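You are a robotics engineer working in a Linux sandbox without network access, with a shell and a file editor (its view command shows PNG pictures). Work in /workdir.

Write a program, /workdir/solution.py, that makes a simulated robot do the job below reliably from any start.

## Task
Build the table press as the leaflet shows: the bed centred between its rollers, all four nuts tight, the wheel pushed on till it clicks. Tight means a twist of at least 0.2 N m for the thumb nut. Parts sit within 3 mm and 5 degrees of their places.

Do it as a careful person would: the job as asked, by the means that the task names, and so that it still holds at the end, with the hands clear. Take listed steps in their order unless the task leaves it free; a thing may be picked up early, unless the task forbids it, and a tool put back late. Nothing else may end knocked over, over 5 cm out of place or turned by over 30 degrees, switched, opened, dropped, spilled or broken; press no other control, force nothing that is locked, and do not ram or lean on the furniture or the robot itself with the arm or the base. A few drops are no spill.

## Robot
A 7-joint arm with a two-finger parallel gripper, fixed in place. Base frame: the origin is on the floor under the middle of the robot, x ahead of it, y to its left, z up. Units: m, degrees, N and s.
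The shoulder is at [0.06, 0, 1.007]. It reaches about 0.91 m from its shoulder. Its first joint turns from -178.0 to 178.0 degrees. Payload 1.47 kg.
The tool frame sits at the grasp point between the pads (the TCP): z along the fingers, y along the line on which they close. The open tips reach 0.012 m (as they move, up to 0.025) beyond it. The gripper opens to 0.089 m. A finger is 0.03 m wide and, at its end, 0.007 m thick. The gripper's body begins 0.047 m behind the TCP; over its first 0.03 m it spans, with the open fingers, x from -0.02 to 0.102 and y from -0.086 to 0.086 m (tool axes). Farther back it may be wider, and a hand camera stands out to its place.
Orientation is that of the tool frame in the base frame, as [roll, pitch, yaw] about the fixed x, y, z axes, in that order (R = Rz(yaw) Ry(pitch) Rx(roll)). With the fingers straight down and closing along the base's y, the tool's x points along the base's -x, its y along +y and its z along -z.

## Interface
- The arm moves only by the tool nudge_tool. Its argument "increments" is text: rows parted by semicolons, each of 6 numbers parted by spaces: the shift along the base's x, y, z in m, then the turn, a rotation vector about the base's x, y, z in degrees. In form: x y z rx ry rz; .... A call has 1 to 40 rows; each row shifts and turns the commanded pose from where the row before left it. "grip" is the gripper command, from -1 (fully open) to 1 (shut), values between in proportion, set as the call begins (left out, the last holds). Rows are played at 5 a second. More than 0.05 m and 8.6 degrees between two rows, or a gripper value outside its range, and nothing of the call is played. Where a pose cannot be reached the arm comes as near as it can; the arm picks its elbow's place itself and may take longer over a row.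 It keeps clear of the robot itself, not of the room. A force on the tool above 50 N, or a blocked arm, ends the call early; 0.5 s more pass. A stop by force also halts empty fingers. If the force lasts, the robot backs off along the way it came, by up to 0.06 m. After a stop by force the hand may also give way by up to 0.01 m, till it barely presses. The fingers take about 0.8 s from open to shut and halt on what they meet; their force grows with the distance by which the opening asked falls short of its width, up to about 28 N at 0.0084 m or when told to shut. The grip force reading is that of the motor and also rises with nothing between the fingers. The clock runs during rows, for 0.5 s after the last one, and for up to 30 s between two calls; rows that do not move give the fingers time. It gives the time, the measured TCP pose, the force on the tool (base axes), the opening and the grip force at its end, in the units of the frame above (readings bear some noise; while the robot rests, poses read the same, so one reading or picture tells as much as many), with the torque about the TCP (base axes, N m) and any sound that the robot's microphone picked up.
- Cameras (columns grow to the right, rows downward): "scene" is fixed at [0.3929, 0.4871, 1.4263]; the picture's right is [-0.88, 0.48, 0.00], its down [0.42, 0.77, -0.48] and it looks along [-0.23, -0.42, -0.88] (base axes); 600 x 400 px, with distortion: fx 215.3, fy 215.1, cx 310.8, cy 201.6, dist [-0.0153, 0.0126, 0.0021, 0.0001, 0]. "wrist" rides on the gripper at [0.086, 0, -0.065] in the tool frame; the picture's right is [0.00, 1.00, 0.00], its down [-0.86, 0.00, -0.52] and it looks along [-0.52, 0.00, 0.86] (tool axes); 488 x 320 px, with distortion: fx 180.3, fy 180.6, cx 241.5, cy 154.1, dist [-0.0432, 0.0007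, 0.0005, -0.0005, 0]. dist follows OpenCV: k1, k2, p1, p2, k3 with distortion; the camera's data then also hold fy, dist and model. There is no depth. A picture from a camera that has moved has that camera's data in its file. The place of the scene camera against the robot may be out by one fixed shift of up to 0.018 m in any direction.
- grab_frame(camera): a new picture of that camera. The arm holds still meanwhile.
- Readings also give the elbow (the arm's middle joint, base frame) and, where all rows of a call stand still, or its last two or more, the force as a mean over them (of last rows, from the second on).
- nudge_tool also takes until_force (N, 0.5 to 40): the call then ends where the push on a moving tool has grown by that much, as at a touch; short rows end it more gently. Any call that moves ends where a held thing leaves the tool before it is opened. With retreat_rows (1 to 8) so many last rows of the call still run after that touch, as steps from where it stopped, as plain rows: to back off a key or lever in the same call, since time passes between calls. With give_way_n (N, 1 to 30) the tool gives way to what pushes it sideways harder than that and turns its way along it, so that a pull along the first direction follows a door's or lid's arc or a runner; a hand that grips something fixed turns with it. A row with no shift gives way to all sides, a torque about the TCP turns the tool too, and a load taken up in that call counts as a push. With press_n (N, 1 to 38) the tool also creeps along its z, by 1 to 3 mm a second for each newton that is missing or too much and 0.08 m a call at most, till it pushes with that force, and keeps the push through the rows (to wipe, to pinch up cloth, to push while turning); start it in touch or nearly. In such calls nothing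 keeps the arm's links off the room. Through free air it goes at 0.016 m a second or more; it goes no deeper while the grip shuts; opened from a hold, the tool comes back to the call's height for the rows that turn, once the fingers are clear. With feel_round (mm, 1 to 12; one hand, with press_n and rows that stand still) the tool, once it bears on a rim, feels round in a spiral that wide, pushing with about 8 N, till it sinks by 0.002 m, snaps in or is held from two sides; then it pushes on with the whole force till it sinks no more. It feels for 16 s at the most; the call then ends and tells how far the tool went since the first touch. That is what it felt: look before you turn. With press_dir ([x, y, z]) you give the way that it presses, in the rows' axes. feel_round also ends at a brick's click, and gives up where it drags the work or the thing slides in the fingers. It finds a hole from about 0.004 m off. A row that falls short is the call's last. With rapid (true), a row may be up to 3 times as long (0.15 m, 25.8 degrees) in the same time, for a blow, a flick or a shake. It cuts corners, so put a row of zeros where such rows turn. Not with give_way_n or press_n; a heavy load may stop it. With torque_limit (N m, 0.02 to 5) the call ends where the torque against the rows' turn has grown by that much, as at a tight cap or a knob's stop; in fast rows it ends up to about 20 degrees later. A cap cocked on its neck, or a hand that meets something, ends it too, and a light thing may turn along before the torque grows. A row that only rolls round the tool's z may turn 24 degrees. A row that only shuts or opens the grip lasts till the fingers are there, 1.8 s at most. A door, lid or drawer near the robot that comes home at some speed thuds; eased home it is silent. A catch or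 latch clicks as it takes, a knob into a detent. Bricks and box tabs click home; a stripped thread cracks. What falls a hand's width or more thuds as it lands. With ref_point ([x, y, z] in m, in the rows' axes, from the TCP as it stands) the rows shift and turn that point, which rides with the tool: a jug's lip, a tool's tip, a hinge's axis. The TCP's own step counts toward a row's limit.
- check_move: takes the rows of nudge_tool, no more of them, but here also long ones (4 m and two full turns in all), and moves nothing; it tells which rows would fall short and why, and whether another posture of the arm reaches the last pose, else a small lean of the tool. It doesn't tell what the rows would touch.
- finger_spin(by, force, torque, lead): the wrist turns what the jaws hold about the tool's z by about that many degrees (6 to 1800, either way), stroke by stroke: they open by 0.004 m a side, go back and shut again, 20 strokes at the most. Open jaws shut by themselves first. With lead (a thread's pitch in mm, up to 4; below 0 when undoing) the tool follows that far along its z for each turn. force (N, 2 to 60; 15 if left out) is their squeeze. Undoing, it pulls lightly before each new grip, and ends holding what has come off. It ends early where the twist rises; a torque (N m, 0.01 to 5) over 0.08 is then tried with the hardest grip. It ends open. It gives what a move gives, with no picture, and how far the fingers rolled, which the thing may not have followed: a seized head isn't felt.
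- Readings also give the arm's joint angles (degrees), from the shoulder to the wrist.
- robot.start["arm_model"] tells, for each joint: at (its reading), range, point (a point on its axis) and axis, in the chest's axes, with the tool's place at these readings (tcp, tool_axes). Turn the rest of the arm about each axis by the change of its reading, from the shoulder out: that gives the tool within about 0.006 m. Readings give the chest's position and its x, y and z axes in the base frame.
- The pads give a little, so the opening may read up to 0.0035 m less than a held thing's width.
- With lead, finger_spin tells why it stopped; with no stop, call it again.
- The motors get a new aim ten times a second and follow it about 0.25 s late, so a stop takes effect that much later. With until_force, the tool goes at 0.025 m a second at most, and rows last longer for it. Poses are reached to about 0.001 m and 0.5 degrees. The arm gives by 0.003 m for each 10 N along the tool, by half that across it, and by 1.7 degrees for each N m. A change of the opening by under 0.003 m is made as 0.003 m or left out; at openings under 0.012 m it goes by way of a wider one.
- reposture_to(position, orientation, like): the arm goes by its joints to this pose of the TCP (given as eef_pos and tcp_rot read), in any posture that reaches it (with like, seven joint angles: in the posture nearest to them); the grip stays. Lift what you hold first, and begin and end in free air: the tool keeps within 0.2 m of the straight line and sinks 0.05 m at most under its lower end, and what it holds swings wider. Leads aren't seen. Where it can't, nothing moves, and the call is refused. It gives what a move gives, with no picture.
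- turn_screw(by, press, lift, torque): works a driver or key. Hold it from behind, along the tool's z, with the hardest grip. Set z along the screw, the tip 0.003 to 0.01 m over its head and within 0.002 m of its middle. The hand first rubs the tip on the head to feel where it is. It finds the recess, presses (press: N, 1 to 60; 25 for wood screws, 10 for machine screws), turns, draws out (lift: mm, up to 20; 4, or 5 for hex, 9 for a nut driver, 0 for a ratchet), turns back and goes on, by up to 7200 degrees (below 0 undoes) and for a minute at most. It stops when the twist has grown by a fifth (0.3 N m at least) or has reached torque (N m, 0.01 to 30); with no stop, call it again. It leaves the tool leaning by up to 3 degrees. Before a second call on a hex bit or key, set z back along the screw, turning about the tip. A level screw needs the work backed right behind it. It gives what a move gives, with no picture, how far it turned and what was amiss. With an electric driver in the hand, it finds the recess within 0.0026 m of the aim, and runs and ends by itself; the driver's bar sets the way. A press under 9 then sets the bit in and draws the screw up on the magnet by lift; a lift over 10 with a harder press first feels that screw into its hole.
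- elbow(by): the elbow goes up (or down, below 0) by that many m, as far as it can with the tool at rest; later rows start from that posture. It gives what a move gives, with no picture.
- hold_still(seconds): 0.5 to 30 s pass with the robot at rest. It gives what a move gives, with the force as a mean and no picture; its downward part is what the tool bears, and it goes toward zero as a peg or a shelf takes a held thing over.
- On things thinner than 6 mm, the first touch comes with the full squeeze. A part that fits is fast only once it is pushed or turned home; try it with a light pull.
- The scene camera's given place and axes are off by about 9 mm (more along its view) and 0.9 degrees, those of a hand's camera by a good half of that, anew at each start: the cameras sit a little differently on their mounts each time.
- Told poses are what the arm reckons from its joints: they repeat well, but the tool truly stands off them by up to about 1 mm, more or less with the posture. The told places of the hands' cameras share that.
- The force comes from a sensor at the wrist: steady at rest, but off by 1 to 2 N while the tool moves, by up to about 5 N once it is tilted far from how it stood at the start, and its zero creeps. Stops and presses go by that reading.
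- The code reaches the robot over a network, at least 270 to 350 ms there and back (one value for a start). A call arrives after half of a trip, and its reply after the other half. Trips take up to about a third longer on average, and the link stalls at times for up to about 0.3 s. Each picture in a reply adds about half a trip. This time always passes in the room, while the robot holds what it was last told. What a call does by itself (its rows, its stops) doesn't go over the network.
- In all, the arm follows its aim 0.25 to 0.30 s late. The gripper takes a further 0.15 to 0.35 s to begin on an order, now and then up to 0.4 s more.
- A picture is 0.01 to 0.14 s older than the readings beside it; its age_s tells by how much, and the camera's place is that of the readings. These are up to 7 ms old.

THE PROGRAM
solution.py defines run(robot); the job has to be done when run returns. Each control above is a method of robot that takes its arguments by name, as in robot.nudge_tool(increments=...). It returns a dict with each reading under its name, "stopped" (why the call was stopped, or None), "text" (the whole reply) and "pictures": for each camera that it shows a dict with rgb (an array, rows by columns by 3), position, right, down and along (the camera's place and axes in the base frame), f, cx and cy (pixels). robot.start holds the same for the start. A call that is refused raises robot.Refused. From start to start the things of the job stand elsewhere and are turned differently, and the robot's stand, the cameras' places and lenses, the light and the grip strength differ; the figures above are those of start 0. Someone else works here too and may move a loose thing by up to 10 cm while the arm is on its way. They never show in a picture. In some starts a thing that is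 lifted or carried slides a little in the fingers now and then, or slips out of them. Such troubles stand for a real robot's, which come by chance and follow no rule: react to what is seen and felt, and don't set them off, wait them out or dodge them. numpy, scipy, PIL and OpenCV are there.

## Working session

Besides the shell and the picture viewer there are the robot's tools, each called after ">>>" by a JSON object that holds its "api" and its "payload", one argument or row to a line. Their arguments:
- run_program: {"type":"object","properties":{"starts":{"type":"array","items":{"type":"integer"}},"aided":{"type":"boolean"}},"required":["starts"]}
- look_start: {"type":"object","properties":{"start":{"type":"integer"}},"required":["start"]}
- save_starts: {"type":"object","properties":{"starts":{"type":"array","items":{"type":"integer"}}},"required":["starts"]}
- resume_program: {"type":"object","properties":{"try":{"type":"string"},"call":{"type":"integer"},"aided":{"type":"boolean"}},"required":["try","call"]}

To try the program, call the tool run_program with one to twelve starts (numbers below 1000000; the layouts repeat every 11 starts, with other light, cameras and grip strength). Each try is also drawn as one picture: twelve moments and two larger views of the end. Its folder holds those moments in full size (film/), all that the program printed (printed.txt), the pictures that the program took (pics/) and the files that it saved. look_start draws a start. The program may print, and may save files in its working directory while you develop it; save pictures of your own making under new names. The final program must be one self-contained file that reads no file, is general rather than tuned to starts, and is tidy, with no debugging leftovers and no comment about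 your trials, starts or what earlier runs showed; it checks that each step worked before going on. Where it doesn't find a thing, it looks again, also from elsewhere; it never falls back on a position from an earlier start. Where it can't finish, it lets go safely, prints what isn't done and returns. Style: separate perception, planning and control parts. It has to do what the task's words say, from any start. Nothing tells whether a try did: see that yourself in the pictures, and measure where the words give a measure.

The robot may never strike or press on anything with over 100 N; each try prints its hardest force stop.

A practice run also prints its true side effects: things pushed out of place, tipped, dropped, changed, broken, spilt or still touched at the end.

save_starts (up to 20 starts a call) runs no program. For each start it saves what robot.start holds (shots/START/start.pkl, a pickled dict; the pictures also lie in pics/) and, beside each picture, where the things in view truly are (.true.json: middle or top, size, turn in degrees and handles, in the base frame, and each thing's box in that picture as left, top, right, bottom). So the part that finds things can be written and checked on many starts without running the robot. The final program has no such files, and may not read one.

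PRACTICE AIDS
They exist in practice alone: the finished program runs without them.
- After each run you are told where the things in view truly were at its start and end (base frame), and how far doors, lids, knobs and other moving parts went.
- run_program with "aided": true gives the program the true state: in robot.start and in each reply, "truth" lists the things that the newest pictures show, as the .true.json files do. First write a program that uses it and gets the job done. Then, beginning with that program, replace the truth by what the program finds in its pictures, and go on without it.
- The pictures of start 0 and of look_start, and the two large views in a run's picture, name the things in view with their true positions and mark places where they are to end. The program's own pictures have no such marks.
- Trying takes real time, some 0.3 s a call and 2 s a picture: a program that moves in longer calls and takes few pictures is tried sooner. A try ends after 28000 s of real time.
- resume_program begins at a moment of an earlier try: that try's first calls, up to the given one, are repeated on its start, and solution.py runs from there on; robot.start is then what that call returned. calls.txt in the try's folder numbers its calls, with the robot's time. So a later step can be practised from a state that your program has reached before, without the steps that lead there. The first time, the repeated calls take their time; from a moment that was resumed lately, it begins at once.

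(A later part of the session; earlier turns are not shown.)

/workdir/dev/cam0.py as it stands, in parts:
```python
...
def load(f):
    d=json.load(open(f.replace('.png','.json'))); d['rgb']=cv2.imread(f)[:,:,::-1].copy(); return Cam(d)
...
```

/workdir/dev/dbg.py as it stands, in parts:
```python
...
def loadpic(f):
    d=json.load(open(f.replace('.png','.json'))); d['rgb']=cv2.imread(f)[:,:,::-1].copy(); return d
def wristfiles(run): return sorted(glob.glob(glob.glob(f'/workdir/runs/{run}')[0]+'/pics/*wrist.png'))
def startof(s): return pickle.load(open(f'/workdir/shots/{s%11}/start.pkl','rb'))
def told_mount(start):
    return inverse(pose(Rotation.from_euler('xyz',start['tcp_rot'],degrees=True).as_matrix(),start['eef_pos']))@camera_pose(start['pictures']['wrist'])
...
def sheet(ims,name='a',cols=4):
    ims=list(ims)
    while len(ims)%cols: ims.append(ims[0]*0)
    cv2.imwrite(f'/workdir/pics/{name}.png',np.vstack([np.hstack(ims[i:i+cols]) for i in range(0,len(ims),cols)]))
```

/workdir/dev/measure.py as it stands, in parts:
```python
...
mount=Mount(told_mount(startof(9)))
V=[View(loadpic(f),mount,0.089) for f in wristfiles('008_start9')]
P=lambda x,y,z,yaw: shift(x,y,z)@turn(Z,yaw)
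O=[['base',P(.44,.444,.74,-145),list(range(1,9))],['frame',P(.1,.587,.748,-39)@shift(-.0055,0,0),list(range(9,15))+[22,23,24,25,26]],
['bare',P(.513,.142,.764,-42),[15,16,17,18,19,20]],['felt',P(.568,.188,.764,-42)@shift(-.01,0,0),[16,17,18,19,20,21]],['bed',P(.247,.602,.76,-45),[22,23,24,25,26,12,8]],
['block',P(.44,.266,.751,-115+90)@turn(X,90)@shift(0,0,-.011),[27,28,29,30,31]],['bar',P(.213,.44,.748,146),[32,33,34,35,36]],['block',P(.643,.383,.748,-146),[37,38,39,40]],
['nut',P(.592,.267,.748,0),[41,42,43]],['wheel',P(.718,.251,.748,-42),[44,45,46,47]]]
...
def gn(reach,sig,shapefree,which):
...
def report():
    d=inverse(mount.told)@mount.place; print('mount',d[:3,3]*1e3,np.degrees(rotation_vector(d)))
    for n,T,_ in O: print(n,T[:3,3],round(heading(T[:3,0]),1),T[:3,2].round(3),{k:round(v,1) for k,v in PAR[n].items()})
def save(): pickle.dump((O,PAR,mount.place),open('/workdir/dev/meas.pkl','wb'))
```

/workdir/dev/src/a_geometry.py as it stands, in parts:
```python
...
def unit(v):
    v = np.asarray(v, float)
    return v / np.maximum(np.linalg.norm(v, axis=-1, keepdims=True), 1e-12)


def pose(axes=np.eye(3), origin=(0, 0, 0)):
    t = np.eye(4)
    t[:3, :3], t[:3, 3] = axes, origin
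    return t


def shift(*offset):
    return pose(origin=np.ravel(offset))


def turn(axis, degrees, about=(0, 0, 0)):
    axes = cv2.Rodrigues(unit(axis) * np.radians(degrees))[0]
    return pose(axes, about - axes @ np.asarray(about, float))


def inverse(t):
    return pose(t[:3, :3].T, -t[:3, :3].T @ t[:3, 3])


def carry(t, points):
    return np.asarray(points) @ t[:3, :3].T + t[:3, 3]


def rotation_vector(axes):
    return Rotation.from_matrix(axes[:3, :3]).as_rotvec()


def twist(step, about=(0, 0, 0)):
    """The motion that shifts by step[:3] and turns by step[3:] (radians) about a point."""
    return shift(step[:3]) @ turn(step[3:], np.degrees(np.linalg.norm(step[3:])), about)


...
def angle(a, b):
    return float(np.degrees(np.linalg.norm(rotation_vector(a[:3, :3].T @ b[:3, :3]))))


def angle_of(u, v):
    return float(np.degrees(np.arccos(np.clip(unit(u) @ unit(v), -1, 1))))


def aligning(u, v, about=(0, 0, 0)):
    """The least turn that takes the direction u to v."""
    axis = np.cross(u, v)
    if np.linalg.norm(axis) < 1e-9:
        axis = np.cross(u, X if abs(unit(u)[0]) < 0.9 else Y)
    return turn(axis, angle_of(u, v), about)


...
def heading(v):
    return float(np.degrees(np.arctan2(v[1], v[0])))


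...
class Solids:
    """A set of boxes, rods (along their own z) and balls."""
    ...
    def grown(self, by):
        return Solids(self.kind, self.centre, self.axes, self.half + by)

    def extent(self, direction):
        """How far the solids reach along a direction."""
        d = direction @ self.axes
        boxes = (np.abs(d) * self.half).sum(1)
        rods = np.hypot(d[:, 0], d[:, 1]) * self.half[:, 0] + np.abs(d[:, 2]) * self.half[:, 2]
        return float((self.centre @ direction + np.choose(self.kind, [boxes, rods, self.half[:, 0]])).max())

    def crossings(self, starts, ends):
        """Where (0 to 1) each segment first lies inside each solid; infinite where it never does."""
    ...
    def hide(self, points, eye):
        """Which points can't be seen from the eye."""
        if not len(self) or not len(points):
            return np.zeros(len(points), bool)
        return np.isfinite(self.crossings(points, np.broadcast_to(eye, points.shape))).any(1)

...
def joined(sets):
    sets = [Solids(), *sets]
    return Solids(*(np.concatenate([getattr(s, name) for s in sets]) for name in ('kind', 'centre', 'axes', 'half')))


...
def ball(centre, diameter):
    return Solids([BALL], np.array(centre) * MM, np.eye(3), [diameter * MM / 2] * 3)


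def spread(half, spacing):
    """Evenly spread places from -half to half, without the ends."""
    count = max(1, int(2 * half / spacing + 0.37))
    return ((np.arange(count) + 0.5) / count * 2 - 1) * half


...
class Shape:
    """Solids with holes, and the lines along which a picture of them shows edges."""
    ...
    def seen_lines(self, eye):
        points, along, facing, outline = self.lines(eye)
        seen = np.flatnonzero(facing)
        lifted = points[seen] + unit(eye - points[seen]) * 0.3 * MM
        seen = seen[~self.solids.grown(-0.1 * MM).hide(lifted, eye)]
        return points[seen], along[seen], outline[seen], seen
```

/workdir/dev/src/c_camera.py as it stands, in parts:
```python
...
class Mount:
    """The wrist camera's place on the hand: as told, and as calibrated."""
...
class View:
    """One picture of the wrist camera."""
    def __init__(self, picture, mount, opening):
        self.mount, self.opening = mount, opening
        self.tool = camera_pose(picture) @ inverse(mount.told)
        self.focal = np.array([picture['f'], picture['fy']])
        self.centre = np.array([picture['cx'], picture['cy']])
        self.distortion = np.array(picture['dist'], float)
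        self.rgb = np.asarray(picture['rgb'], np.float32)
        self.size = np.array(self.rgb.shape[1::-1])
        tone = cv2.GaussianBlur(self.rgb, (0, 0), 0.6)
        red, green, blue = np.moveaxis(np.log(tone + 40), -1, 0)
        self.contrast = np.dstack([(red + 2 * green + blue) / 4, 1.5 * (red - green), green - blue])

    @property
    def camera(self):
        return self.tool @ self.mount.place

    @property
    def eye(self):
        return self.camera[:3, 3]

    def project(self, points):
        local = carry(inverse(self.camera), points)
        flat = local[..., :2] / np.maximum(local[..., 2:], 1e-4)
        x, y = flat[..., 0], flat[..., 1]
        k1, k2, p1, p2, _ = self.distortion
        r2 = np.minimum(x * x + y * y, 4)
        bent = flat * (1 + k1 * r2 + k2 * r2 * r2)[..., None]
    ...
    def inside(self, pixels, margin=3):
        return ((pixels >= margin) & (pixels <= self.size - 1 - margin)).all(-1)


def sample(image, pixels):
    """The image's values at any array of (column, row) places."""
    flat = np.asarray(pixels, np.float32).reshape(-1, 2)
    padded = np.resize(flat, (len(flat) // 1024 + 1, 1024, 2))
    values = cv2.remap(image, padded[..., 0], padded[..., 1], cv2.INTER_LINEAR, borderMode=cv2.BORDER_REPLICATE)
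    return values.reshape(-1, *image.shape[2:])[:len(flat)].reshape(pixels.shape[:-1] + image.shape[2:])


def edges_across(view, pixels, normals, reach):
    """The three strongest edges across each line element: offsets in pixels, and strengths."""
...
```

View /workdir/pics/a.png

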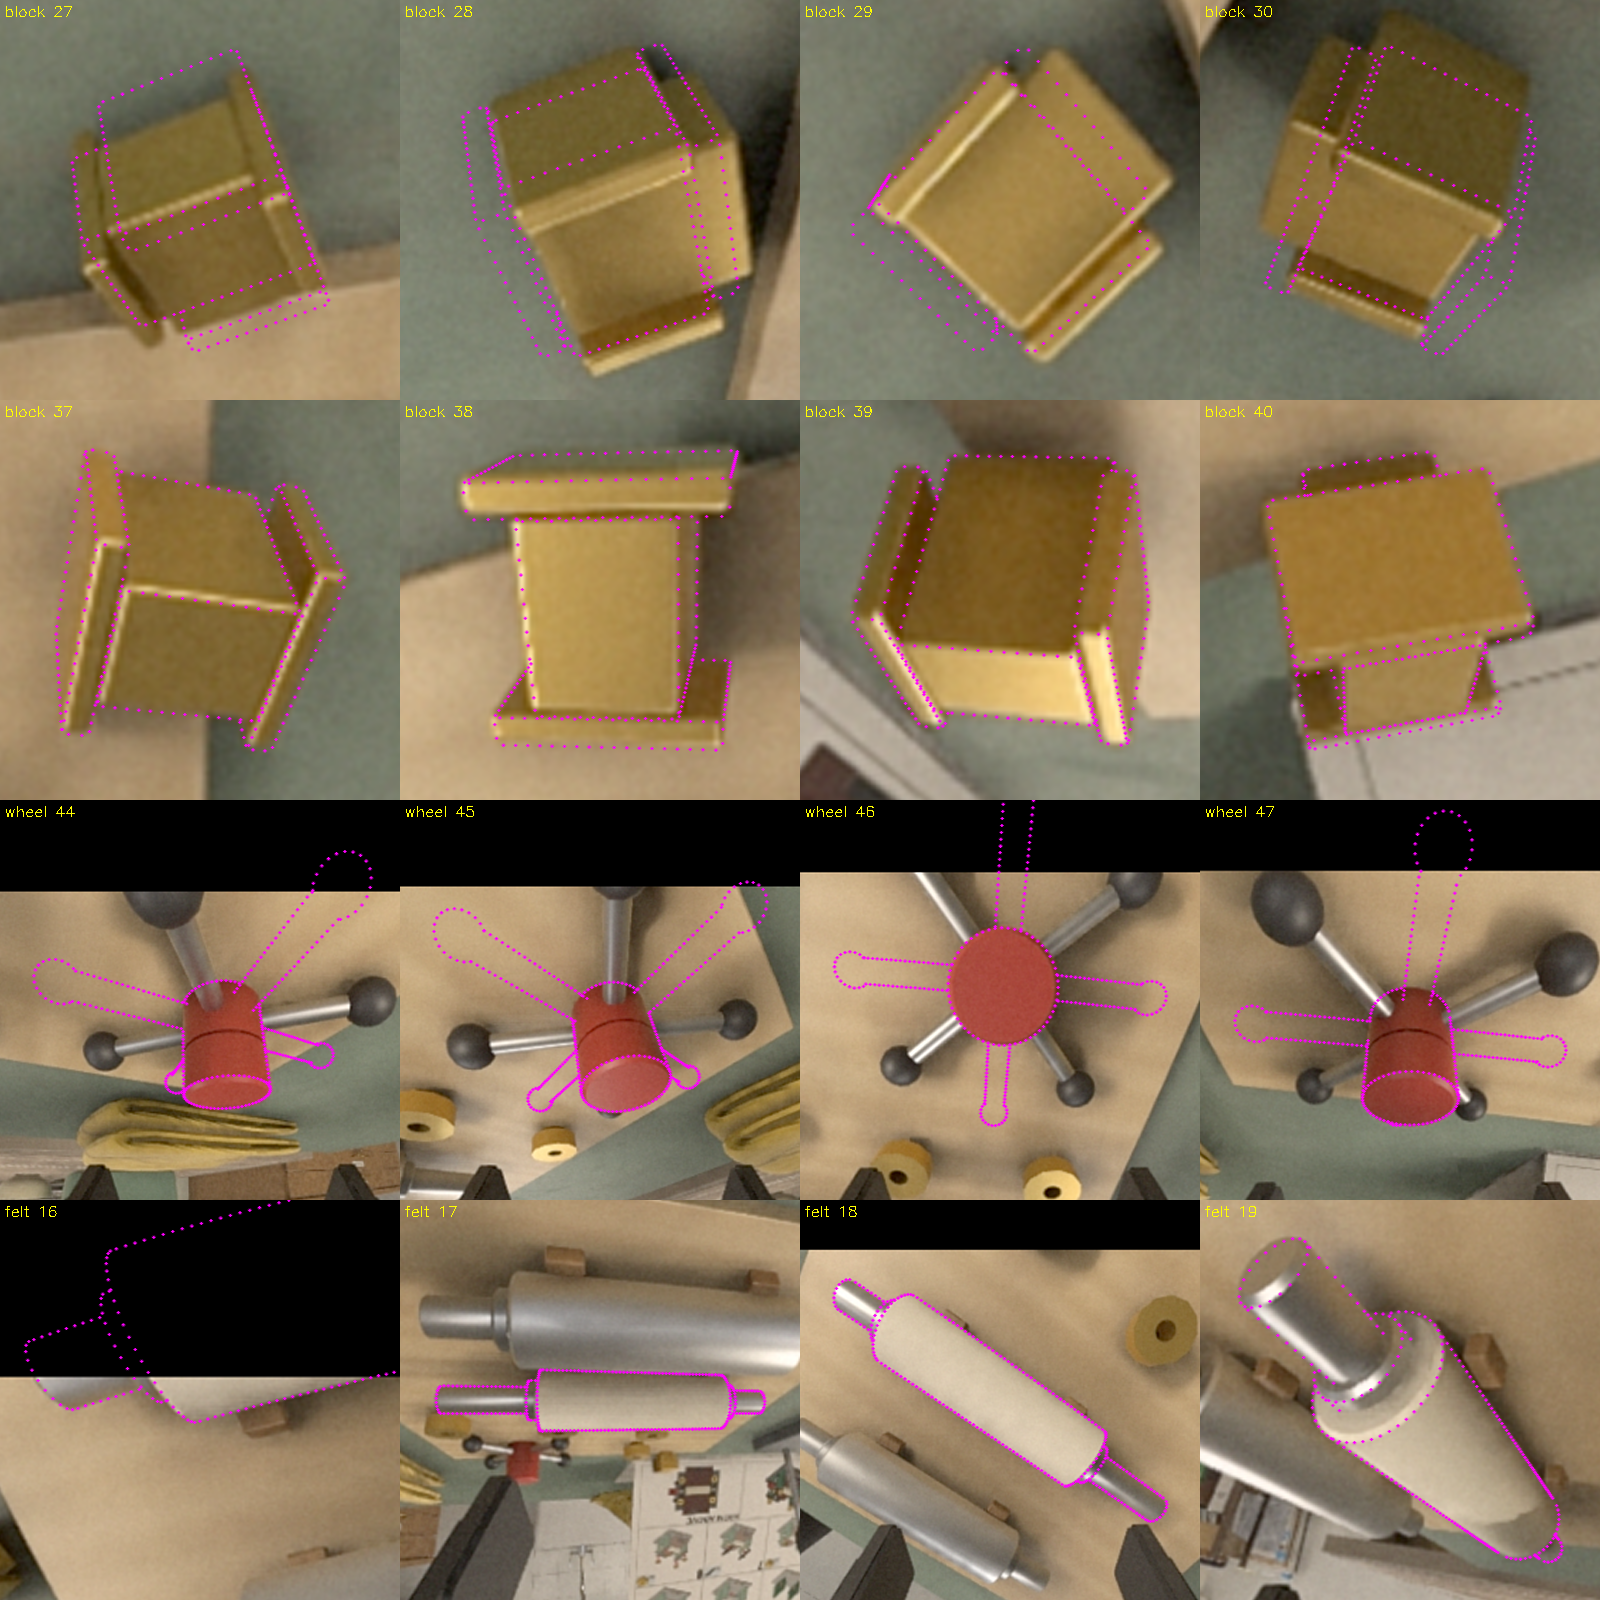

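```bash
cd /workdir; cat > /tmp/t.py <<'EOF'
exec(open('/workdir/dev/measure.py').read())
best=None
for yw in (-115,65):
    O[5][1]=P(.4395,.2675,.7505,yw)@turn(X,90)@shift(0,0,-.011)
    for r,s,n in ((8,4,4),(4,2,4)):
        for i in range(n): st=gn(r,s,False,[0,1,5,6,7])
    print(yw,st); e=float(st[2].split()[1])
    if best is None or e<best[0]: best=(e,O[5][1])
O[5][1]=best[1]
PAR['wheel'].update(d=28,h=33.5,sz=8,sd=7,br=49.5,bd=14); O[9][1]=P(.7181,.2528,.7475,-42+45)
for r,s,n in ((8,4,6),(4,2,4)):
    for i in range(n): st=gn(r,s,False,range(10))
for r,s,n in ((4,2,4),(3,1,6)):
    for i in range(n): st=gn(r,s,True,range(10))
print(st)
report(); save()
def finger(w,s):
    h=w/2; t=-29.9+np.sqrt(55**2-(h-9)**2)
    return [box(30,(s*h,s*(h+7)),(t-38,t)),box(32,(s*h,s*(h+34)),(t-68,t-38))]
v=V[22]; sh=Shape(finger(88.9,1)+finger(88.9,-1),spacing=1.5)
im=cv2.resize((255*(v.rgb/255)**0.45).astype(np.uint8)[:,:,::-1],None,fx=3.2,fy=3.2,interpolation=cv2.INTER_CUBIC)
for q in v.project(carry(v.tool,sh.seen_lines(mount.place[:3,3])[0])): cv2.circle(im,(int(q[0]*3.2+1.1),int(q[1]*3.2+1.1)),1,(255,0,255),-1)
cv2.imwrite('/workdir/pics/a.png',im[560:])
EOF
time python3 /tmp/t.py
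```

```text
-115 ['base 0.30', 'frame 0.45', 'block 0.48', 'bar 0.26', 'block 0.46']
65 ['base 0.31', 'frame 0.43', 'block 0.57', 'bar 0.26', 'block 0.51']
['base 0.30', 'frame 0.37', 'bare 0.39', 'felt 0.27', 'bed 0.30', 'block 0.43', 'bar 0.23', 'block 0.36', 'nut 0.35', 'wheel 0.31']
mount [0.6574 0.7756 3.4213] [0.1935 0.0391 0.1586]
base [0.4396 0.4457 0.74  ] -145.2 [ 0.003 -0.001  1.   ] {'w': 168.5, 'd': 149.2, 'h': 12.8, 'sx': 66.0, 'sy': 42.0, 'sd': 7.6, 'top': 126.3}
frame [0.0946 0.592  0.7476] -39.1 [ 0.002 -0.001  1.   ] {'t': 15.9, 'w': 107.4, 'h': 89.4, 'slot': 14.9, 's0': 14.3, 'hy': 41.8, 'hd': 9.0, 'l0': 21.0, 'l1': 53.1, 'lz0': 28.0, 'lz1': 37.6, 'lx': 18.6}
bare [0.5134 0.1441 0.7632] -41.8 [ 0. -0.  1.] {'d': 31.8, 'l': 100.1, 'cd': 20.7, 'cl': 111.6, 'ad': 13.8, 'al': 154.0}
felt [0.5599 0.1963 0.763 ] -41.9 [ 0. -0.  1.] {'d': 31.9, 'l': 100.5, 'cd': 20.7, 'cl': 112.0, 'ad': 13.8, 'a0': 76.9, 'a1': 97.2}
bed [0.246  0.6036 0.7593] -44.9 [ 0.003 -0.001  1.   ] {'w': 111.6, 'l': 189.4, 't': 5.0, 'hw': 42.5, 'h0': 82.9, 'h1': 93.5, 'hz': 22.5}
block [0.4493 0.2627 0.7502] -114.8 [-0.908  0.419  0.001] {'cx': 16.4, 'cy': 13.7, 'h': 21.5, 'f0': 8.5, 'f1': 11.3, 'fy': 21.5, 'fz': 5.2}
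bar [0.213  0.4412 0.7469] 146.1 [-0.001  0.     1.   ] {'w': 16.1, 'l': 107.9, 't': 9.7, 'hy': 42.1, 'hd': 9.1, 'kd': 14.8, 'k0': 17.1, 'k1': 24.7, 'sd': 5.9}
block [0.6422 0.3843 0.7473] -146.3 [-0.008  0.005  1.   ] {'cx': 16.4, 'cy': 13.7, 'h': 21.5, 'f0': 8.5, 'f1': 11.3, 'fy': 21.5, 'fz': 5.2}
nut [0.5915 0.2691 0.7474] 0.0 [ 0.001 -0.001  1.   ] {'d': 26.4, 'z0': 4.5, 'z1': 14.5, 'cd': 16.0, 'hd': 8.1}
wheel [0.7177 0.2529 0.7471] 3.2 [ 0.001 -0.002  1.   ] {'d': 27.6, 'h': 32.7, 'sz': 7.9, 'sd': 6.8, 'br': 48.0, 'bd': 15.0}
real	0m9.968s
user	0m18.990s
sys	0m0.220s
```

View /workdir/pics/a.png

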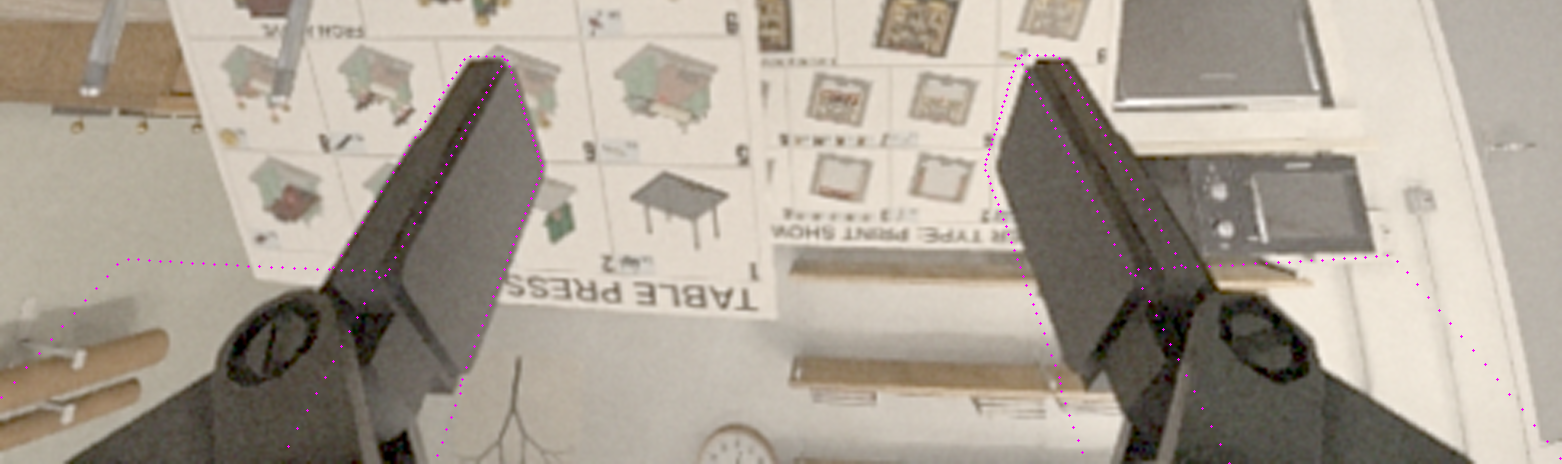

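```bash
cd /workdir
cat > /tmp/t.py <<'EOF'
for f in ('src/a_geometry','src/c_camera','dbg'): exec(open(f'/workdir/dev/{f}.py').read())
ims=[]
for s,idx in ((0,(1,3,6,8)),(2,(2,5,7,8)),(7,(2,4,5,7)),(10,(3,6,8,9))):
    fs=wristfiles(f'009_start{s}')
    ims+=[cv2.resize(cv2.imread(fs[i]),None,fx=0.82,fy=0.82,interpolation=cv2.INTER_AREA) for i in idx]
sheet(ims)
EOF
python3 /tmp/t.py
```

```text
(no output)
```

View /workdir/pics/a.png

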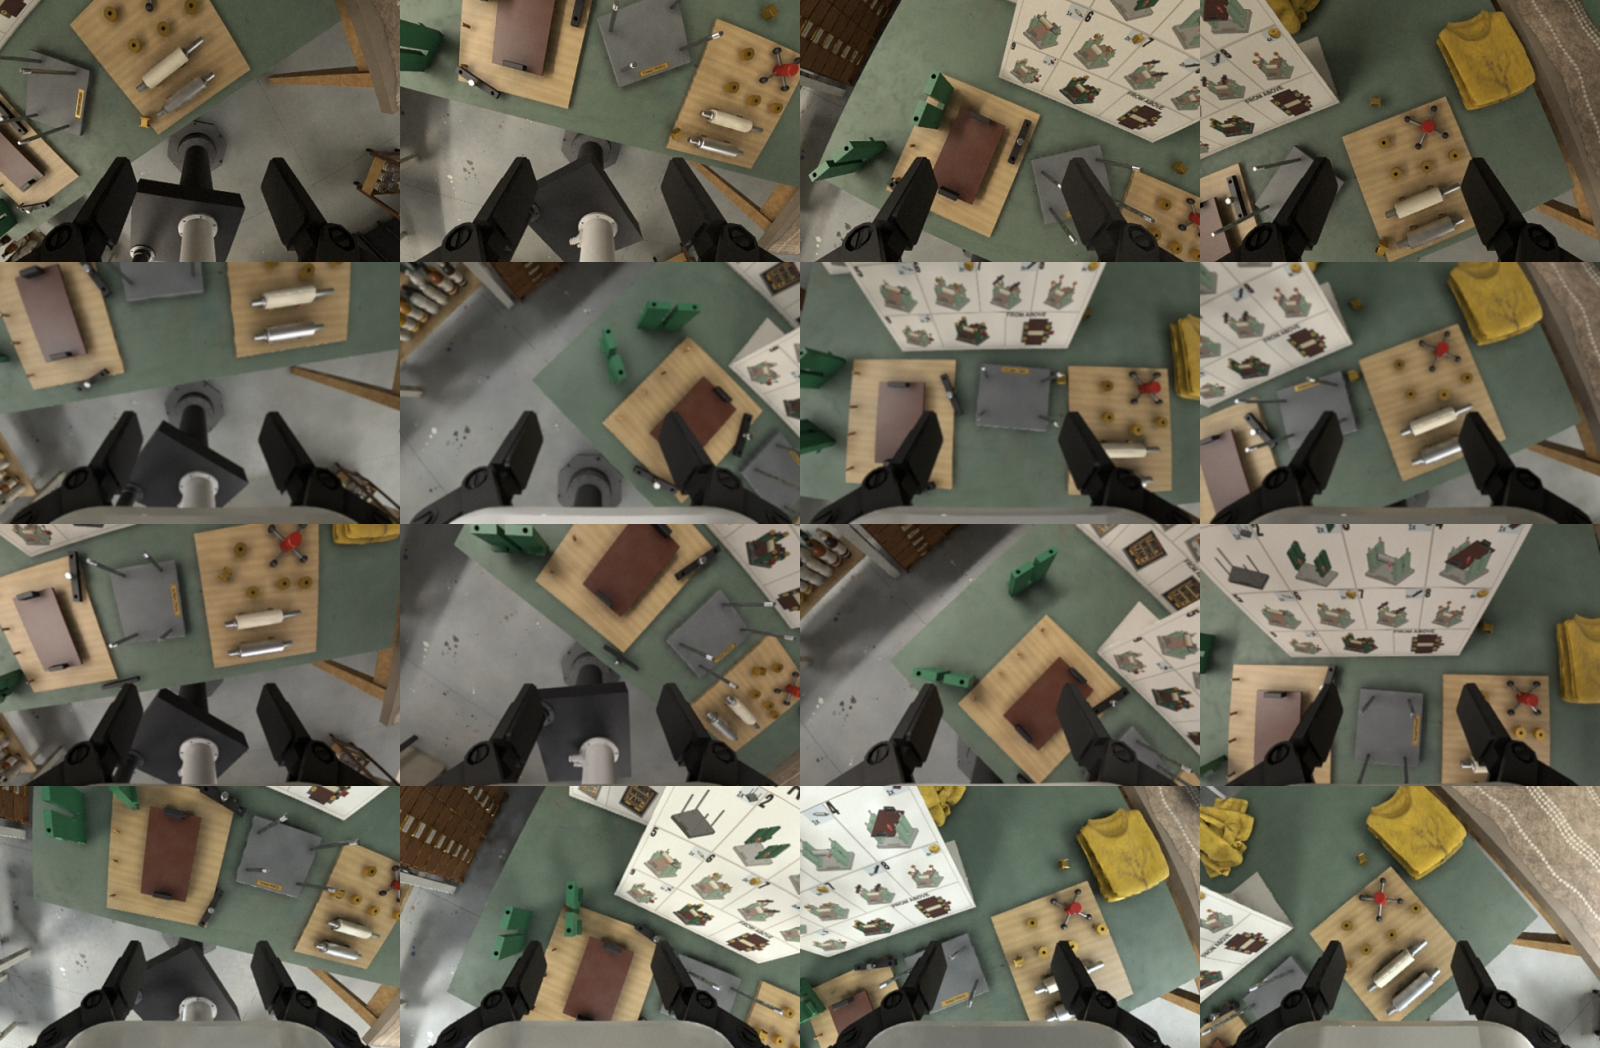

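```bash
cd /workdir; cat > dev/src/b_parts.py <<'EOF'


# ---- the parts, as measured (mm) ----

BENCH_HEIGHT = 0.740
BOARD_HEIGHT = 0.748
SIDES = (1, -1)
STUDS = [(66 * sx, 42 * sy) for sx in SIDES for sy in SIDES]
HALF_TURN = (pose(), turn(Z, 180))
QUARTER_TURNS = tuple(turn(Z, a) for a in range(0, 360, 90))


@dataclass(eq=False)
class Part:
    """A kind of part."""
    name: str
    shape: Shape
    colour: str
    swatch: Solids                  # where it has that colour
    alike: tuple = HALF_TURN        # turns that leave it as it was
    ups: tuple = (Z,)               # its own directions that point up when it lies still
    round_about: object = None      # an axis about which its turn doesn't matter
    holds: list = field(default_factory=list)


@dataclass(eq=False)
class Hold:
    """Where the pads can close on a part: along `axis`, on a patch of faces `width` apart."""
    axis: np.ndarray
    width: float
    patch: Solids


def _base():
    plate = box(168.6, 149.3, (0, 13.4))
    label = box(62, (-68.5, -55.5), (13.3, 13.8))
    studs = [rod((x, y, 12), (x, y, 127), 7.6) for x, y in STUDS]
    return Part('base', Shape([plate, label, *studs], spacing=3), 'grey', box(120, 100, (12, 13.4)), alike=(pose(),))


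def _frame():
    cheeks = [box(16, (7.5 * s, 53.8 * s), (0, 89.6)) for s in SIDES]
    ledges = [box((7.5, 18.7), (21 * s, 53 * s), (28, 37.6)) for s in SIDES]
    holes = [rod((0, 42 * s, 0), (0, 42 * s, 89.6), 9) for s in SIDES]
    holds = [Hold(X, 16 * MM, joined(cheeks))]
    holds += [Hold(Y, 46.5 * MM, box(16, (7.5 * s, 54 * s), (45, 90))) for s in SIDES]
    return Part('side frame', Shape([*cheeks, box(16, 15.1, (0, 14.4)), *ledges], holes, 2.5), 'green', joined(cheeks),
                alike=(pose(),), ups=(Z, X, -X, Y, -Y), holds=holds)


def _roller(name, colour, right_end, alike):
    body = rod((-50.2, 0, 0), (50.2, 0, 0), 31.9)
    solids = [body, rod((-56, 0, 0), (56, 0, 0), 20.7), rod((-77, 0, 0), (right_end, 0, 0), 13.8)]
    return Part(name, Shape(solids), colour, body, alike, round_about=X, holds=[Hold(Y, 32 * MM, box(100, 32, 4))])


def _bed():
    plate = box(111.7, 189.5, (0, 5.7))
    handles = [box(42.6, (82.9 * s, 93.6 * s), (5, 23.2)) for s in SIDES]
    holds = [Hold(Y, 12 * MM, box(44, (82.3 * s, 94.3 * s), (6, 24))) for s in SIDES]
    return Part('bed', Shape([plate, *handles], spacing=3), 'brown', box(100, 150, (4, 5.7)), holds=holds)


def _block():
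    solids = [box(16.5, 13.7, (0, 21.6))] + [box((8.5 * s, 11.3 * s), 21.6, (5.2, 21.6)) for s in SIDES]
    holds = [Hold(X, 23 * MM, box(23, 22, (5, 22))), Hold(Y, 22 * MM, box(23, 22, (5, 22)))]
    return Part('bearing block', Shape(solids, spacing=1.2), 'brass', joined(solids), ups=(Z, Y, X, -Z), holds=holds)


def _bar():
    body = box(16, 108, (0, 9.8))
    solids = [body, rod((0, 0, 9), (0, 0, 18), 5.9), rod((0, 0, 17.1), (0, 0, 25), 14.8)]
    holes = [rod((0, 42 * s, 0), (0, 42 * s, 9.8), 9.1) for s in SIDES]
    holds = [Hold(X, 16 * MM, box(16, 108, (0, 10))), Hold(Y, 15 * MM, box(3, 15, (17, 26)))]
    return Part('bridge bar', Shape(solids, holes, 1.5), 'black', body, ups=(Z, X), holds=holds)


def _nut():
    body = rod((0, 0, 4.5), (0, 0, 14.6), 26.4)
    shape = Shape([body, rod((0, 0, 0), (0, 0, 5), 16)], [rod((0, 0, 0), (0, 0, 14.6), 8.1)], 1.2)
    return Part('thumb nut', shape, 'brass', body, (pose(),), (Z, -Z, X), Z, [Hold(Y, 26.3 * MM, box(7, 26, (4.5, 14.6)))])


def _wheel():
    hub = rod((0, 0, 0), (0, 0, 33), 27.7)
    ends = [(34 * sx, 34 * sy, 8) for sx in SIDES for sy in SIDES]
    solids = [hub] + [rod((0, 0, 8), end, 6.8) for end in ends] + [ball(end, 15) for end in ends]
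    holds = [Hold(axis, 28 * MM, box(*(4 + 24 * axis[:2]), (2, 33))) for axis in (X, Y)]
    return Part('star wheel', Shape(solids, spacing=1.5), 'red', hub, QUARTER_TURNS, (Z, -Z), holds=holds)


def _leaflet():
    sheet = box(420, (-0.5, 0.5), (0, 300)).at(turn(X, -32.3))
    return Part('leaflet', Shape([sheet], spacing=8), 'white', sheet, (pose(),))


BASE, FRAME, BED, BLOCK, BAR, NUT, WHEEL = _base(), _frame(), _bed(), _block(), _bar(), _nut(), _wheel()
BARE_ROLLER = _roller('bare roller', 'steel', 77, HALF_TURN)
FELTED_ROLLER = _roller('felted roller', 'felt', 97.2, (pose(),))
BOARD = Part('board', Shape([box(270, 310, (0, 8))], spacing=8), 'wood', box(260, 300, (7, 8)))
LEAFLET = _leaflet()


# ---- the hand, in the tool's frame (mm) ----

WIDEST = 0.0889


def tip_reach(opening):
    """How far the fingertips reach beyond the grasp point; the fingers swing on links."""
    return np.sqrt(0.055 ** 2 - (opening / 2 - 0.009) ** 2) - 0.0299


def fingers(opening):
    tip, inner = tip_reach(opening) / MM, opening / 2 / MM
    steps = [(30, 0, 7, -14, 0), (30, 0, 10, -39, -14), (36, 4, 20, -54, -39), (36, 4, 35, -75, -52)]
    return joined(box(wide, (s * (inner + a), s * (inner + b)), (tip + top, tip + end))
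                  for wide, a, b, top, end in steps for s in SIDES)


def hand(opening):
    """The fingers, the links, the body, the camera on its stalk and the wrist."""
    return joined([fingers(opening), box(40, opening / MM + 84, (-100, -47)), box(80, 112, (-150, -77)),
                   box((66, 104), 40, (-90, -47)), box((40, 95), 20, (-160, -80)),
                   box((-75, -40), 70, (-160, -85)), box(100, 100, (-290, -150))])


def hand_in_view(opening):
    return (fingers(opening) + box(40, opening / MM + 84, (-100, -47))).grown(1.2 * MM)
EOF
cat > dev/src/d_fit.py <<'EOF'


# ---- fitting shapes to edges ----

@dataclass(eq=False)
class Body:
    """A shape being fitted. Its pose is in the room, or in the tool's frame while it is held."""
    shape: Shape
    pose: np.ndarray
    play: tuple = (10, 10, 10, 20, 20, 20)      # how far it may be off: mm and degrees, in its own axes
    held: bool = False
    support: float = 0.0                        # the share of its outline that the pictures show
    count: int = 0                              # of so many outline points in view

    def __post_init__(self):
        self.expected = self.pose.copy()

    def pose_in(self, view):
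        return view.tool @ self.pose if self.held else self.pose


def visible_lines(shape, where, view, screen, margin):
    """A shape's edge points that a view shows: places, pixels, normals in the picture, outline flags."""
    points, along, outline, _ = shape.seen_lines(carry(inverse(where), view.eye))
    points, along = carry(where, points), along @ where[:3, :3].T
    pixels = view.project(points)
    keep = np.flatnonzero(view.inside(pixels, margin))
    lifted = points[keep] + unit(view.eye - points[keep]) * 0.8 * MM
    keep = keep[~(screen + hand_in_view(view.opening).at(view.tool)).hide(lifted, view.eye)]
    slope = view.project(points[keep] + along[keep] * 1e-5) - pixels[keep]
    return points[keep], pixels[keep], unit(slope)[:, ::-1] * [1, -1], outline[keep]


def pixel_gradient(view, points):
    """How the pixels of points change with their places: n x 2 x 3."""
    moved = view.project(points[:, None] + np.vstack([np.zeros(3), np.eye(3) * 1e-6]))
    return np.swapaxes(moved[:, 1:] - moved[:, :1], 1, 2) / 1e-6


def near_sight(screen, shape, where, view):
    """Those solids of a screen that could come between a shape and the camera."""
    middle = carry(where, shape.middle)
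    if not len(screen):
        return screen
    return screen[np.isfinite(screen.grown(shape.radius).crossings(middle[None], view.eye[None])[0])]


class EdgeMatch:
    """Edge points of one body in one view, each with the picture's edges that lie near it."""

    def __init__(self, body, view, screen, reach):
        self.body, self.view, where = body, view, body.pose_in(view)
        screen = near_sight(screen, body.shape, where, view)
        points, self.pixels, self.normals, self.outline = visible_lines(body.shape, where, view, screen, reach + 2)
        self.local = carry(inverse(where), points)
        self.offsets, strengths = edges_across(view, self.pixels, self.normals, reach)
        self.trust = np.clip((strengths - 0.012) / 0.04, 0, 1) * (0.7 + 0.3 * np.minimum(strengths / 0.15, 1))

    def misses(self, tolerance):
        """For each point, how far the likeliest edge is off (pixels) and how much that counts."""
        points = carry(self.body.pose_in(self.view), self.local)
        moved = ((self.view.project(points) - self.pixels) * self.normals).sum(1)
        miss = self.offsets - moved[:, None]
        weight = self.trust / (1 + (miss / tolerance) ** 2) ** 2
        rows, best = np.arange(len(miss)), weight.argmax(1)
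        return points, miss[rows, best], weight[rows, best]

    def equations(self, tolerance):
        """Normal equations over the body's motion and the mount's, each in its own axes."""
        points, miss, weight = self.misses(tolerance)
        weight = weight * np.where(self.outline, 1, 0.5) / max(1.0, tolerance / 2) ** 2
        gradient = np.einsum('ni,nij->nj', self.normals, pixel_gradient(self.view, points))
        where, camera = self.body.pose_in(self.view), self.view.camera
        lever = points - carry(where, self.body.shape.middle)
        rows = np.c_[gradient @ where[:3, :3], np.cross(lever, gradient) @ where[:3, :3],
                     -gradient @ camera[:3, :3], -np.cross(points - camera[:3, 3], gradient) @ camera[:3, :3],
                     gradient, miss]
        full = rows.T @ (rows * weight[:, None])
        arm_error = 0.02 * MM if self.body.held else 0.25 * MM
        arm = slice(12, 15)
        full -= full[:, arm] @ np.linalg.solve(full[arm, arm] + np.eye(3) / arm_error ** 2, full[arm])
        return full[:12, :12], full[:12, -1]


def _pull(current, expected, play, middle):
    """Normal equations that hold a pose near the expected one."""
    back = inverse(current) @ expected
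    weight = 1 / np.r_[np.array(play[:3]) * MM, np.radians(play[3:])] ** 2
    return np.diag(weight), weight * np.r_[carry(back, middle) - middle, rotation_vector(back)]


def fit(bodies, views, screen=Solids(), reaches=(6, 4, 2.5), calibrate=False):
    """Moves the bodies, and the camera on its mount if asked, till their edges meet the pictures'."""
    mount, size = views[0].mount, 6 * len(bodies) + 6
    for reach in reaches:
        matches = []
        for (k, body), view in itertools.product(enumerate(bodies), views):
            others = joined(other.shape.solids.at(other.pose_in(view)) for other in bodies if other is not body)
            matches.append((k, EdgeMatch(body, view, screen + others, reach)))
        for tolerance in reach * np.array([0.7, 0.55, 0.4, 0.33]):
            lhs, rhs = np.zeros((size, size)), np.zeros(size)
            for k, match in matches:
                index = np.r_[6 * k:6 * k + 6, size - 6:size]
                a, b = match.equations(tolerance)
                lhs[np.ix_(index, index)] += a
                rhs[index] += b
            pulls = [_pull(b.pose, b.expected, b.play, b.shape.middle) for b in bodies]
            pulls.append(_pull(mount.place, mount.told, (4, 4, 4, 1, 1, 1), np.zeros(3)))
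            for k, (a, b) in enumerate(pulls):
                lhs[6 * k:6 * k + 6, 6 * k:6 * k + 6] += a
                rhs[6 * k:6 * k + 6] += b
            free = size if calibrate else size - 6
            steps = np.linalg.solve(lhs[:free, :free], rhs[:free]).reshape(-1, 6)
            for body, step in zip(bodies, steps):
                body.pose = body.pose @ twist(step, body.shape.middle)
            if calibrate:
                mount.place = mount.place @ twist(steps[-1])
    for body in bodies:
        hits = np.concatenate([m.misses(1.6)[2][m.outline] for _, m in matches if m.body is body])
        body.count, body.support = len(hits), float(hits.sum() / (len(hits) + 8))
    return bodies


# ---- searching for a part's pose ----

def lying_poses(part, ups=None):
    """Every way in which a part can lie, with its middle over the origin and its underside at height zero."""
    poses = []
    for up in ups or part.ups:
        lying = aligning(up, Z) @ shift(-part.shape.middle)
        lying = shift(0, 0, part.shape.solids.at(lying).extent(-Z)) @ lying
        period = 360 // sum(angle_of(t[:3, :3] @ up, up) < 1 for t in part.alike)
        if part.round_about is not None and abs(part.round_about @ up) > 0.9:
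            period = 1
        poses += [turn(Z, yaw) @ lying for yaw in np.arange(0, period, 7.5)]
    return poses


def outline_scores(shape, where, offsets, views, screen, tolerance):
    """How well edges in the views run along the shape's outline, for each of many shifts of one pose."""
    total, weight = np.zeros(len(offsets)), 15.0
    for view in views:
        points, pixels, normals, outline = visible_lines(shape, where, view, screen, 2)
        keep = np.flatnonzero(outline)
        keep = keep[::len(keep) // 90 + 1]
        if len(keep):
            blur = tolerance * view.focal[0] / np.linalg.norm(points.mean(0) - view.eye)
            places = pixels[keep] + np.einsum('nij,oj->oni', pixel_gradient(view, points[keep]), offsets)
            nx, ny = normals[keep].T
            total += (sample(view.edge_field(blur), places) * np.c_[nx * nx - ny * ny, 2 * nx * ny]).sum((1, 2))
            weight += len(keep)
    return total / weight


def search(part, views, spot, window, screen=Solids(), ups=None, heights=(BENCH_HEIGHT, BOARD_HEIGHT), keep=4):
    """The likeliest poses of a part that lies within `window` of a spot, best first."""
    tolerance = max(0.055 * part.shape.radius, 1.2 * MM)
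    steps = spread(window + tolerance, max(1.2 * tolerance, window / 12))
    offsets = np.array([(x, y, h - heights[0]) for x in steps for y in steps for h in heights])
    start = shift(spot[0], spot[1], heights[0])
    found = []
    for lying in lying_poses(part, ups):
        scores = outline_scores(part.shape, start @ lying, offsets, views, screen, tolerance)
        found.append((scores.max(), shift(offsets[scores.argmax()]) @ start @ lying))
    distinct = []
    for _, where in sorted(found, key=lambda item: -item[0]):
        if len(distinct) < keep and not any(mismatch(part, where, other)[1] < 20 for other in distinct):
            distinct.append(where)
    return distinct


def nearest_alike(part, where, wanted):
    """The same placing of a part, described by the pose that is nearest to the wanted one."""
    options = [where @ t for t in part.alike]
    if part.round_about is not None:
        options = [pose((aligning(wanted[:3, :3] @ part.round_about, t[:3, :3] @ part.round_about) @ wanted)[:3, :3], t[:3, 3])
                   for t in options]
    return min(options, key=lambda t: angle(t, wanted))


def mismatch(part, where, wanted):
    """How far (m, degrees) a part is from a pose."""
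    where = nearest_alike(part, where, wanted)
    return float(np.linalg.norm(carry(where, part.shape.middle) - carry(wanted, part.shape.middle))), angle(where, wanted)
EOF
python3 - <<'EOF'
p='/workdir/dev/src/c_camera.py'; s=open(p).read()
s=s.replace('''green - blue])

    @property
    def camera''','''green - blue])
        self._fields = {}

    def edge_field(self, blur):
        """Edge directions as doubled angles, so that clutter cancels out, smeared by `blur` pixels."""
        if 0 not in self._fields:
            gx, gy = (cv2.Sobel(self.contrast, -1, k, 1 - k, scale=1 / 8) for k in (1, 0))
            doubled = np.dstack([(gx * gx - gy * gy).sum(-1), 2 * (gx * gy).sum(-1)])
            self._fields[0] = doubled / (np.linalg.norm(doubled, axis=-1, keepdims=True) + 0.035 ** 2)
        level = max(1, round(blur))
        if level not in self._fields:
            self._fields[level] = cv2.GaussianBlur(self._fields[0], (0, 0), 0.8 * level) * (1 + 0.25 * level)
        return self._fields[level]

    @property
    def camera''')
open(p,'w').write(s)
EOF
cat > dev/env.py <<'EOF'
import glob,os
os.environ.setdefault('OMP_NUM_THREADS','1'); os.environ.setdefault('OPENBLAS_NUM_THREADS','1')
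for f in sorted(glob.glob('/workdir/dev/src/*.py'))+['/workdir/dev/dbg.py']: exec(compile(open(f).read(),f,'exec'))
cv2.setNumThreads(1)
NAMES={'press base':BASE,'side frame':FRAME,'bare roller':BARE_ROLLER,'felted roller':FELTED_ROLLER,'press bed':BED,'bearing block':BLOCK,'bridge bar':BAR,'thumb nut':NUT,'star wheel':WHEEL,'roller board':BOARD,'frame board':BOARD,'press leaflet':LEAFLET}
def survey_set(s):
    m=Mount(told_mount(startof(s))); V=[View(loadpic(f),m,WIDEST) for f in wristfiles(f'009_start{s}')]
    return m,V,[t for t in json.load(open(f'/workdir/runs/009_start{s}/truth.json')) if t['name'] in NAMES]
EOF
cat > /tmp/t.py <<'EOF'
exec(open('/workdir/dev/env.py').read())
out={}
for s in map(int,sys.argv[1:]):
    m,V,th=survey_set(s); t0=time.time()
    b=[t for t in th if t['name']=='press base'][0]
    B=Body(BASE.shape,shift(*b['centre'][:2],0.74)@turn(Z,b['yaw']),(10,10,0.3,0.3,0.3,5))
    fit([B],V[1:10],reaches=(6,4,3),calibrate=True); fit([B],V[1:],reaches=(10,7,5,3,2.5),calibrate=True)
    d=inverse(m.told)@m.place; print(s,'mount',(d[:3,3]*1e3).round(1),np.degrees(rotation_vector(d)).round(2),'base',B.pose[:3,3],round(B.support,2),round(time.time()-t0,1))
    res=[]
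    for t in th:
        P=NAMES[t['name']]; c=np.array(t['centre']); t0=time.time()
        if P is LEAFLET: c=c
        vs=sorted([v for v in V[1:10] if v.inside(v.project(c),15) and not hand_in_view(WIDEST).at(v.tool).hide(c[None],v.eye)[0]],key=lambda v:np.linalg.norm(v.eye-c))[:4]
        hs=search(P,vs,c,0.012 if P is not LEAFLET else 0.03,heights=(0.76,) if P is BED else (0.74,) if P in(BASE,BOARD,LEAFLET) else (0.74,0.748),keep=3,ups=(Z,) if P in(FRAME,WHEEL,NUT) else None)
        bs=sorted([fit([Body(P.shape,h)],vs,reaches=(4,2.5))[0] for h in hs],key=lambda b:-b.support); b=bs[0]
        mid=carry(b.pose,P.shape.middle)
        if len(sys.argv)<4: print('  %-14s n=%d err %s yaw %4.0f/%4.0f tilt %3.0f/%3.0f sup %s %.1fs'%(t['name'],len(vs),((mid-c)*1e3).round(0),heading(b.pose[:3,0]),t['yaw'],angle_of(b.pose[:3,2],Z),t['tilt'],[round(x.support,2) for x in bs],time.time()-t0))
        res.append((t['name'],b.pose,b.support))
    pickle.dump((m.place,res),open(f'/workdir/dev/lab{s}.pkl','wb'))
EOF
cp /tmp/t.py dev/label.py; time python3 dev/label.py 2 7
```

```text
2 mount [-1.9  5.1  3.4] [-0.7  -0.03 -0.18] base [0.5175 0.4237 0.7401] 0.54 0.7
  press base     n=4 err [ 1. -2. -2.] yaw  -48/ 131 tilt   1/  0 sup [0.44, 0.35, 0.13] 0.9s
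  side frame     n=2 err [ 0.  1. -3.] yaw   88/  88 tilt   0/  0 sup [0.67, 0.57, 0.33] 0.3s
  side frame     n=2 err [ 0.  0. -1.] yaw -163/-164 tilt   0/  0 sup [0.63, 0.58, 0.21] 0.3s
  bare roller    n=4 err [ 1. -0. -1.] yaw  135/  45 tilt   2/ 90 sup [0.52, 0.15, 0.15] 0.3s
  felted roller  n=4 err [ 1. -1. -2.] yaw  -45/  45 tilt  14/ 90 sup [0.61, 0.5, 0.13] 0.5s
  press bed      n=4 err [ 1. -0. -3.] yaw  135/ -45 tilt   0/  0 sup [0.73, 0.14, 0.11] 0.3s
  bearing block  n=4 err [ 0.  0. -3.] yaw -100/-137 tilt  99/ 90 sup [0.42, 0.38, 0.37] 2.4s
  bridge bar     n=4 err [ 1. -1. -2.] yaw   64/-115 tilt  13/ 16 sup [0.64, 0.44, 0.41] 0.9s
  bearing block  n=3 err [-0. -1.  1.] yaw  143/ -42 tilt  89/  0 sup [0.39, 0.39, 0.38] 1.8s
  bridge bar     n=4 err [ 1. -0. -2.] yaw  160/ 160 tilt   4/  0 sup [0.6, 0.46, 0.46] 0.8s
  thumb nut      n=4 err [ 1. -0. -1.] yaw   -0/ -45 tilt   1/  0 sup [0.82] 0.0s
  thumb nut      n=4 err [ 1. -0. -1.] yaw   15/ -45 tilt   1/  0 sup [0.78] 0.0s
  thumb nut      n=4 err [ 1. -1. -0.] yaw    0/ 129 tilt   3/  0 sup [0.76] 0.0s
  thumb nut      n=3 err [ 1. -0.  1.] yaw    0/ -45 tilt   2/  0 sup [0.83] 0.0s
  star wheel     n=3 err [ 2. -1. -3.] yaw   45/ -45 tilt   0/  0 sup [0.57, 0.3, 0.3] 0.3s
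  roller board   n=4 err [ 1. -1. -2.] yaw  135/ -45 tilt   0/  0 sup [0.86, 0.31, 0.07] 0.2s
  frame board    n=4 err [-1. -1. -9.] yaw  135/ -45 tilt   1/  0 sup [0.8, 0.1, 0.09] 0.2s
  press leaflet  n=1 err [ -3. -20.  -7.] yaw  -43/ -43 tilt   2/  0 sup [0.73, 0.43, 0.22] 0.1s
7 mount [-0.6  0.   0.9] [0.33 0.   0.27] base [0.3707 0.3562 0.7401] 0.62 0.7
  press base     n=4 err [-1. -2. -1.] yaw   41/  41 tilt   0/  0 sup [0.51, 0.43, 0.16] 0.9s
  side frame     n=4 err [-2. -1. -2.] yaw -101/-101 tilt   0/  0 sup [0.64, 0.54, 0.2] 0.6s
  side frame     n=2 err [-1. -1. -2.] yaw  124/ 124 tilt   1/  0 sup [0.67, 0.56, 0.32] 0.3s
  bare roller    n=4 err [ 0. -1.  0.] yaw  134/  44 tilt   2/ 90 sup [0.54, 0.2, 0.19] 0.3s
  felted roller  n=4 err [-1. -2. -0.] yaw  -46/  44 tilt   0/ 90 sup [0.65, 0.57, 0.15] 0.6s
  press bed      n=4 err [-1. -0. -3.] yaw  135/ -45 tilt   1/  0 sup [0.73, 0.11, 0.09] 0.3s
  bearing block  n=4 err [-1. -1. -1.] yaw  176/  -3 tilt   4/  0 sup [0.47, 0.46, 0.38] 2.5s
  bridge bar     n=3 err [0. 0. 2.] yaw   88/-126 tilt  87/ 90 sup [0.69, 0.63, 0.4] 0.7s
  bearing block  n=4 err [ 2.  1. -0.] yaw -152/ -56 tilt  96/  0 sup [0.39, 0.38, 0.38] 2.5s
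  bridge bar     n=4 err [-1. -0. -3.] yaw  120/ 120 tilt   5/  0 sup [0.64, 0.5, 0.47] 0.9s
  thumb nut      n=4 err [-1. -1. -1.] yaw    2/ -46 tilt   2/  0 sup [0.82] 0.0s
  thumb nut      n=4 err [-1. -1. -0.] yaw   -6/  56 tilt   1/  0 sup [0.81] 0.0s
  thumb nut      n=4 err [-1. -1. -1.] yaw   -8/  43 tilt   1/  0 sup [0.79] 0.0s
  thumb nut      n=4 err [-1. -1. -0.] yaw    0/ -46 tilt   1/  0 sup [0.83] 0.0s
  star wheel     n=4 err [-0. -2. -3.] yaw   44/ -46 tilt   0/  0 sup [0.66, 0.35, 0.32] 0.3s
  frame board    n=4 err [ -1.  -1. -10.] yaw  135/ -45 tilt   0/  0 sup [0.85, 0.13, 0.1] 0.2s
  roller board   n=4 err [-1. -1. -3.] yaw  134/ -46 tilt   0/  0 sup [0.91, 0.25, 0.12] 0.2s
  press leaflet  n=2 err [-15. -16.   1.] yaw  -44/ -44 tilt   2/  0 sup [0.91, 0.29, 0.13] 0.2s
real	0m22.390s
user	0m22.073s
sys	0m0.220s
```

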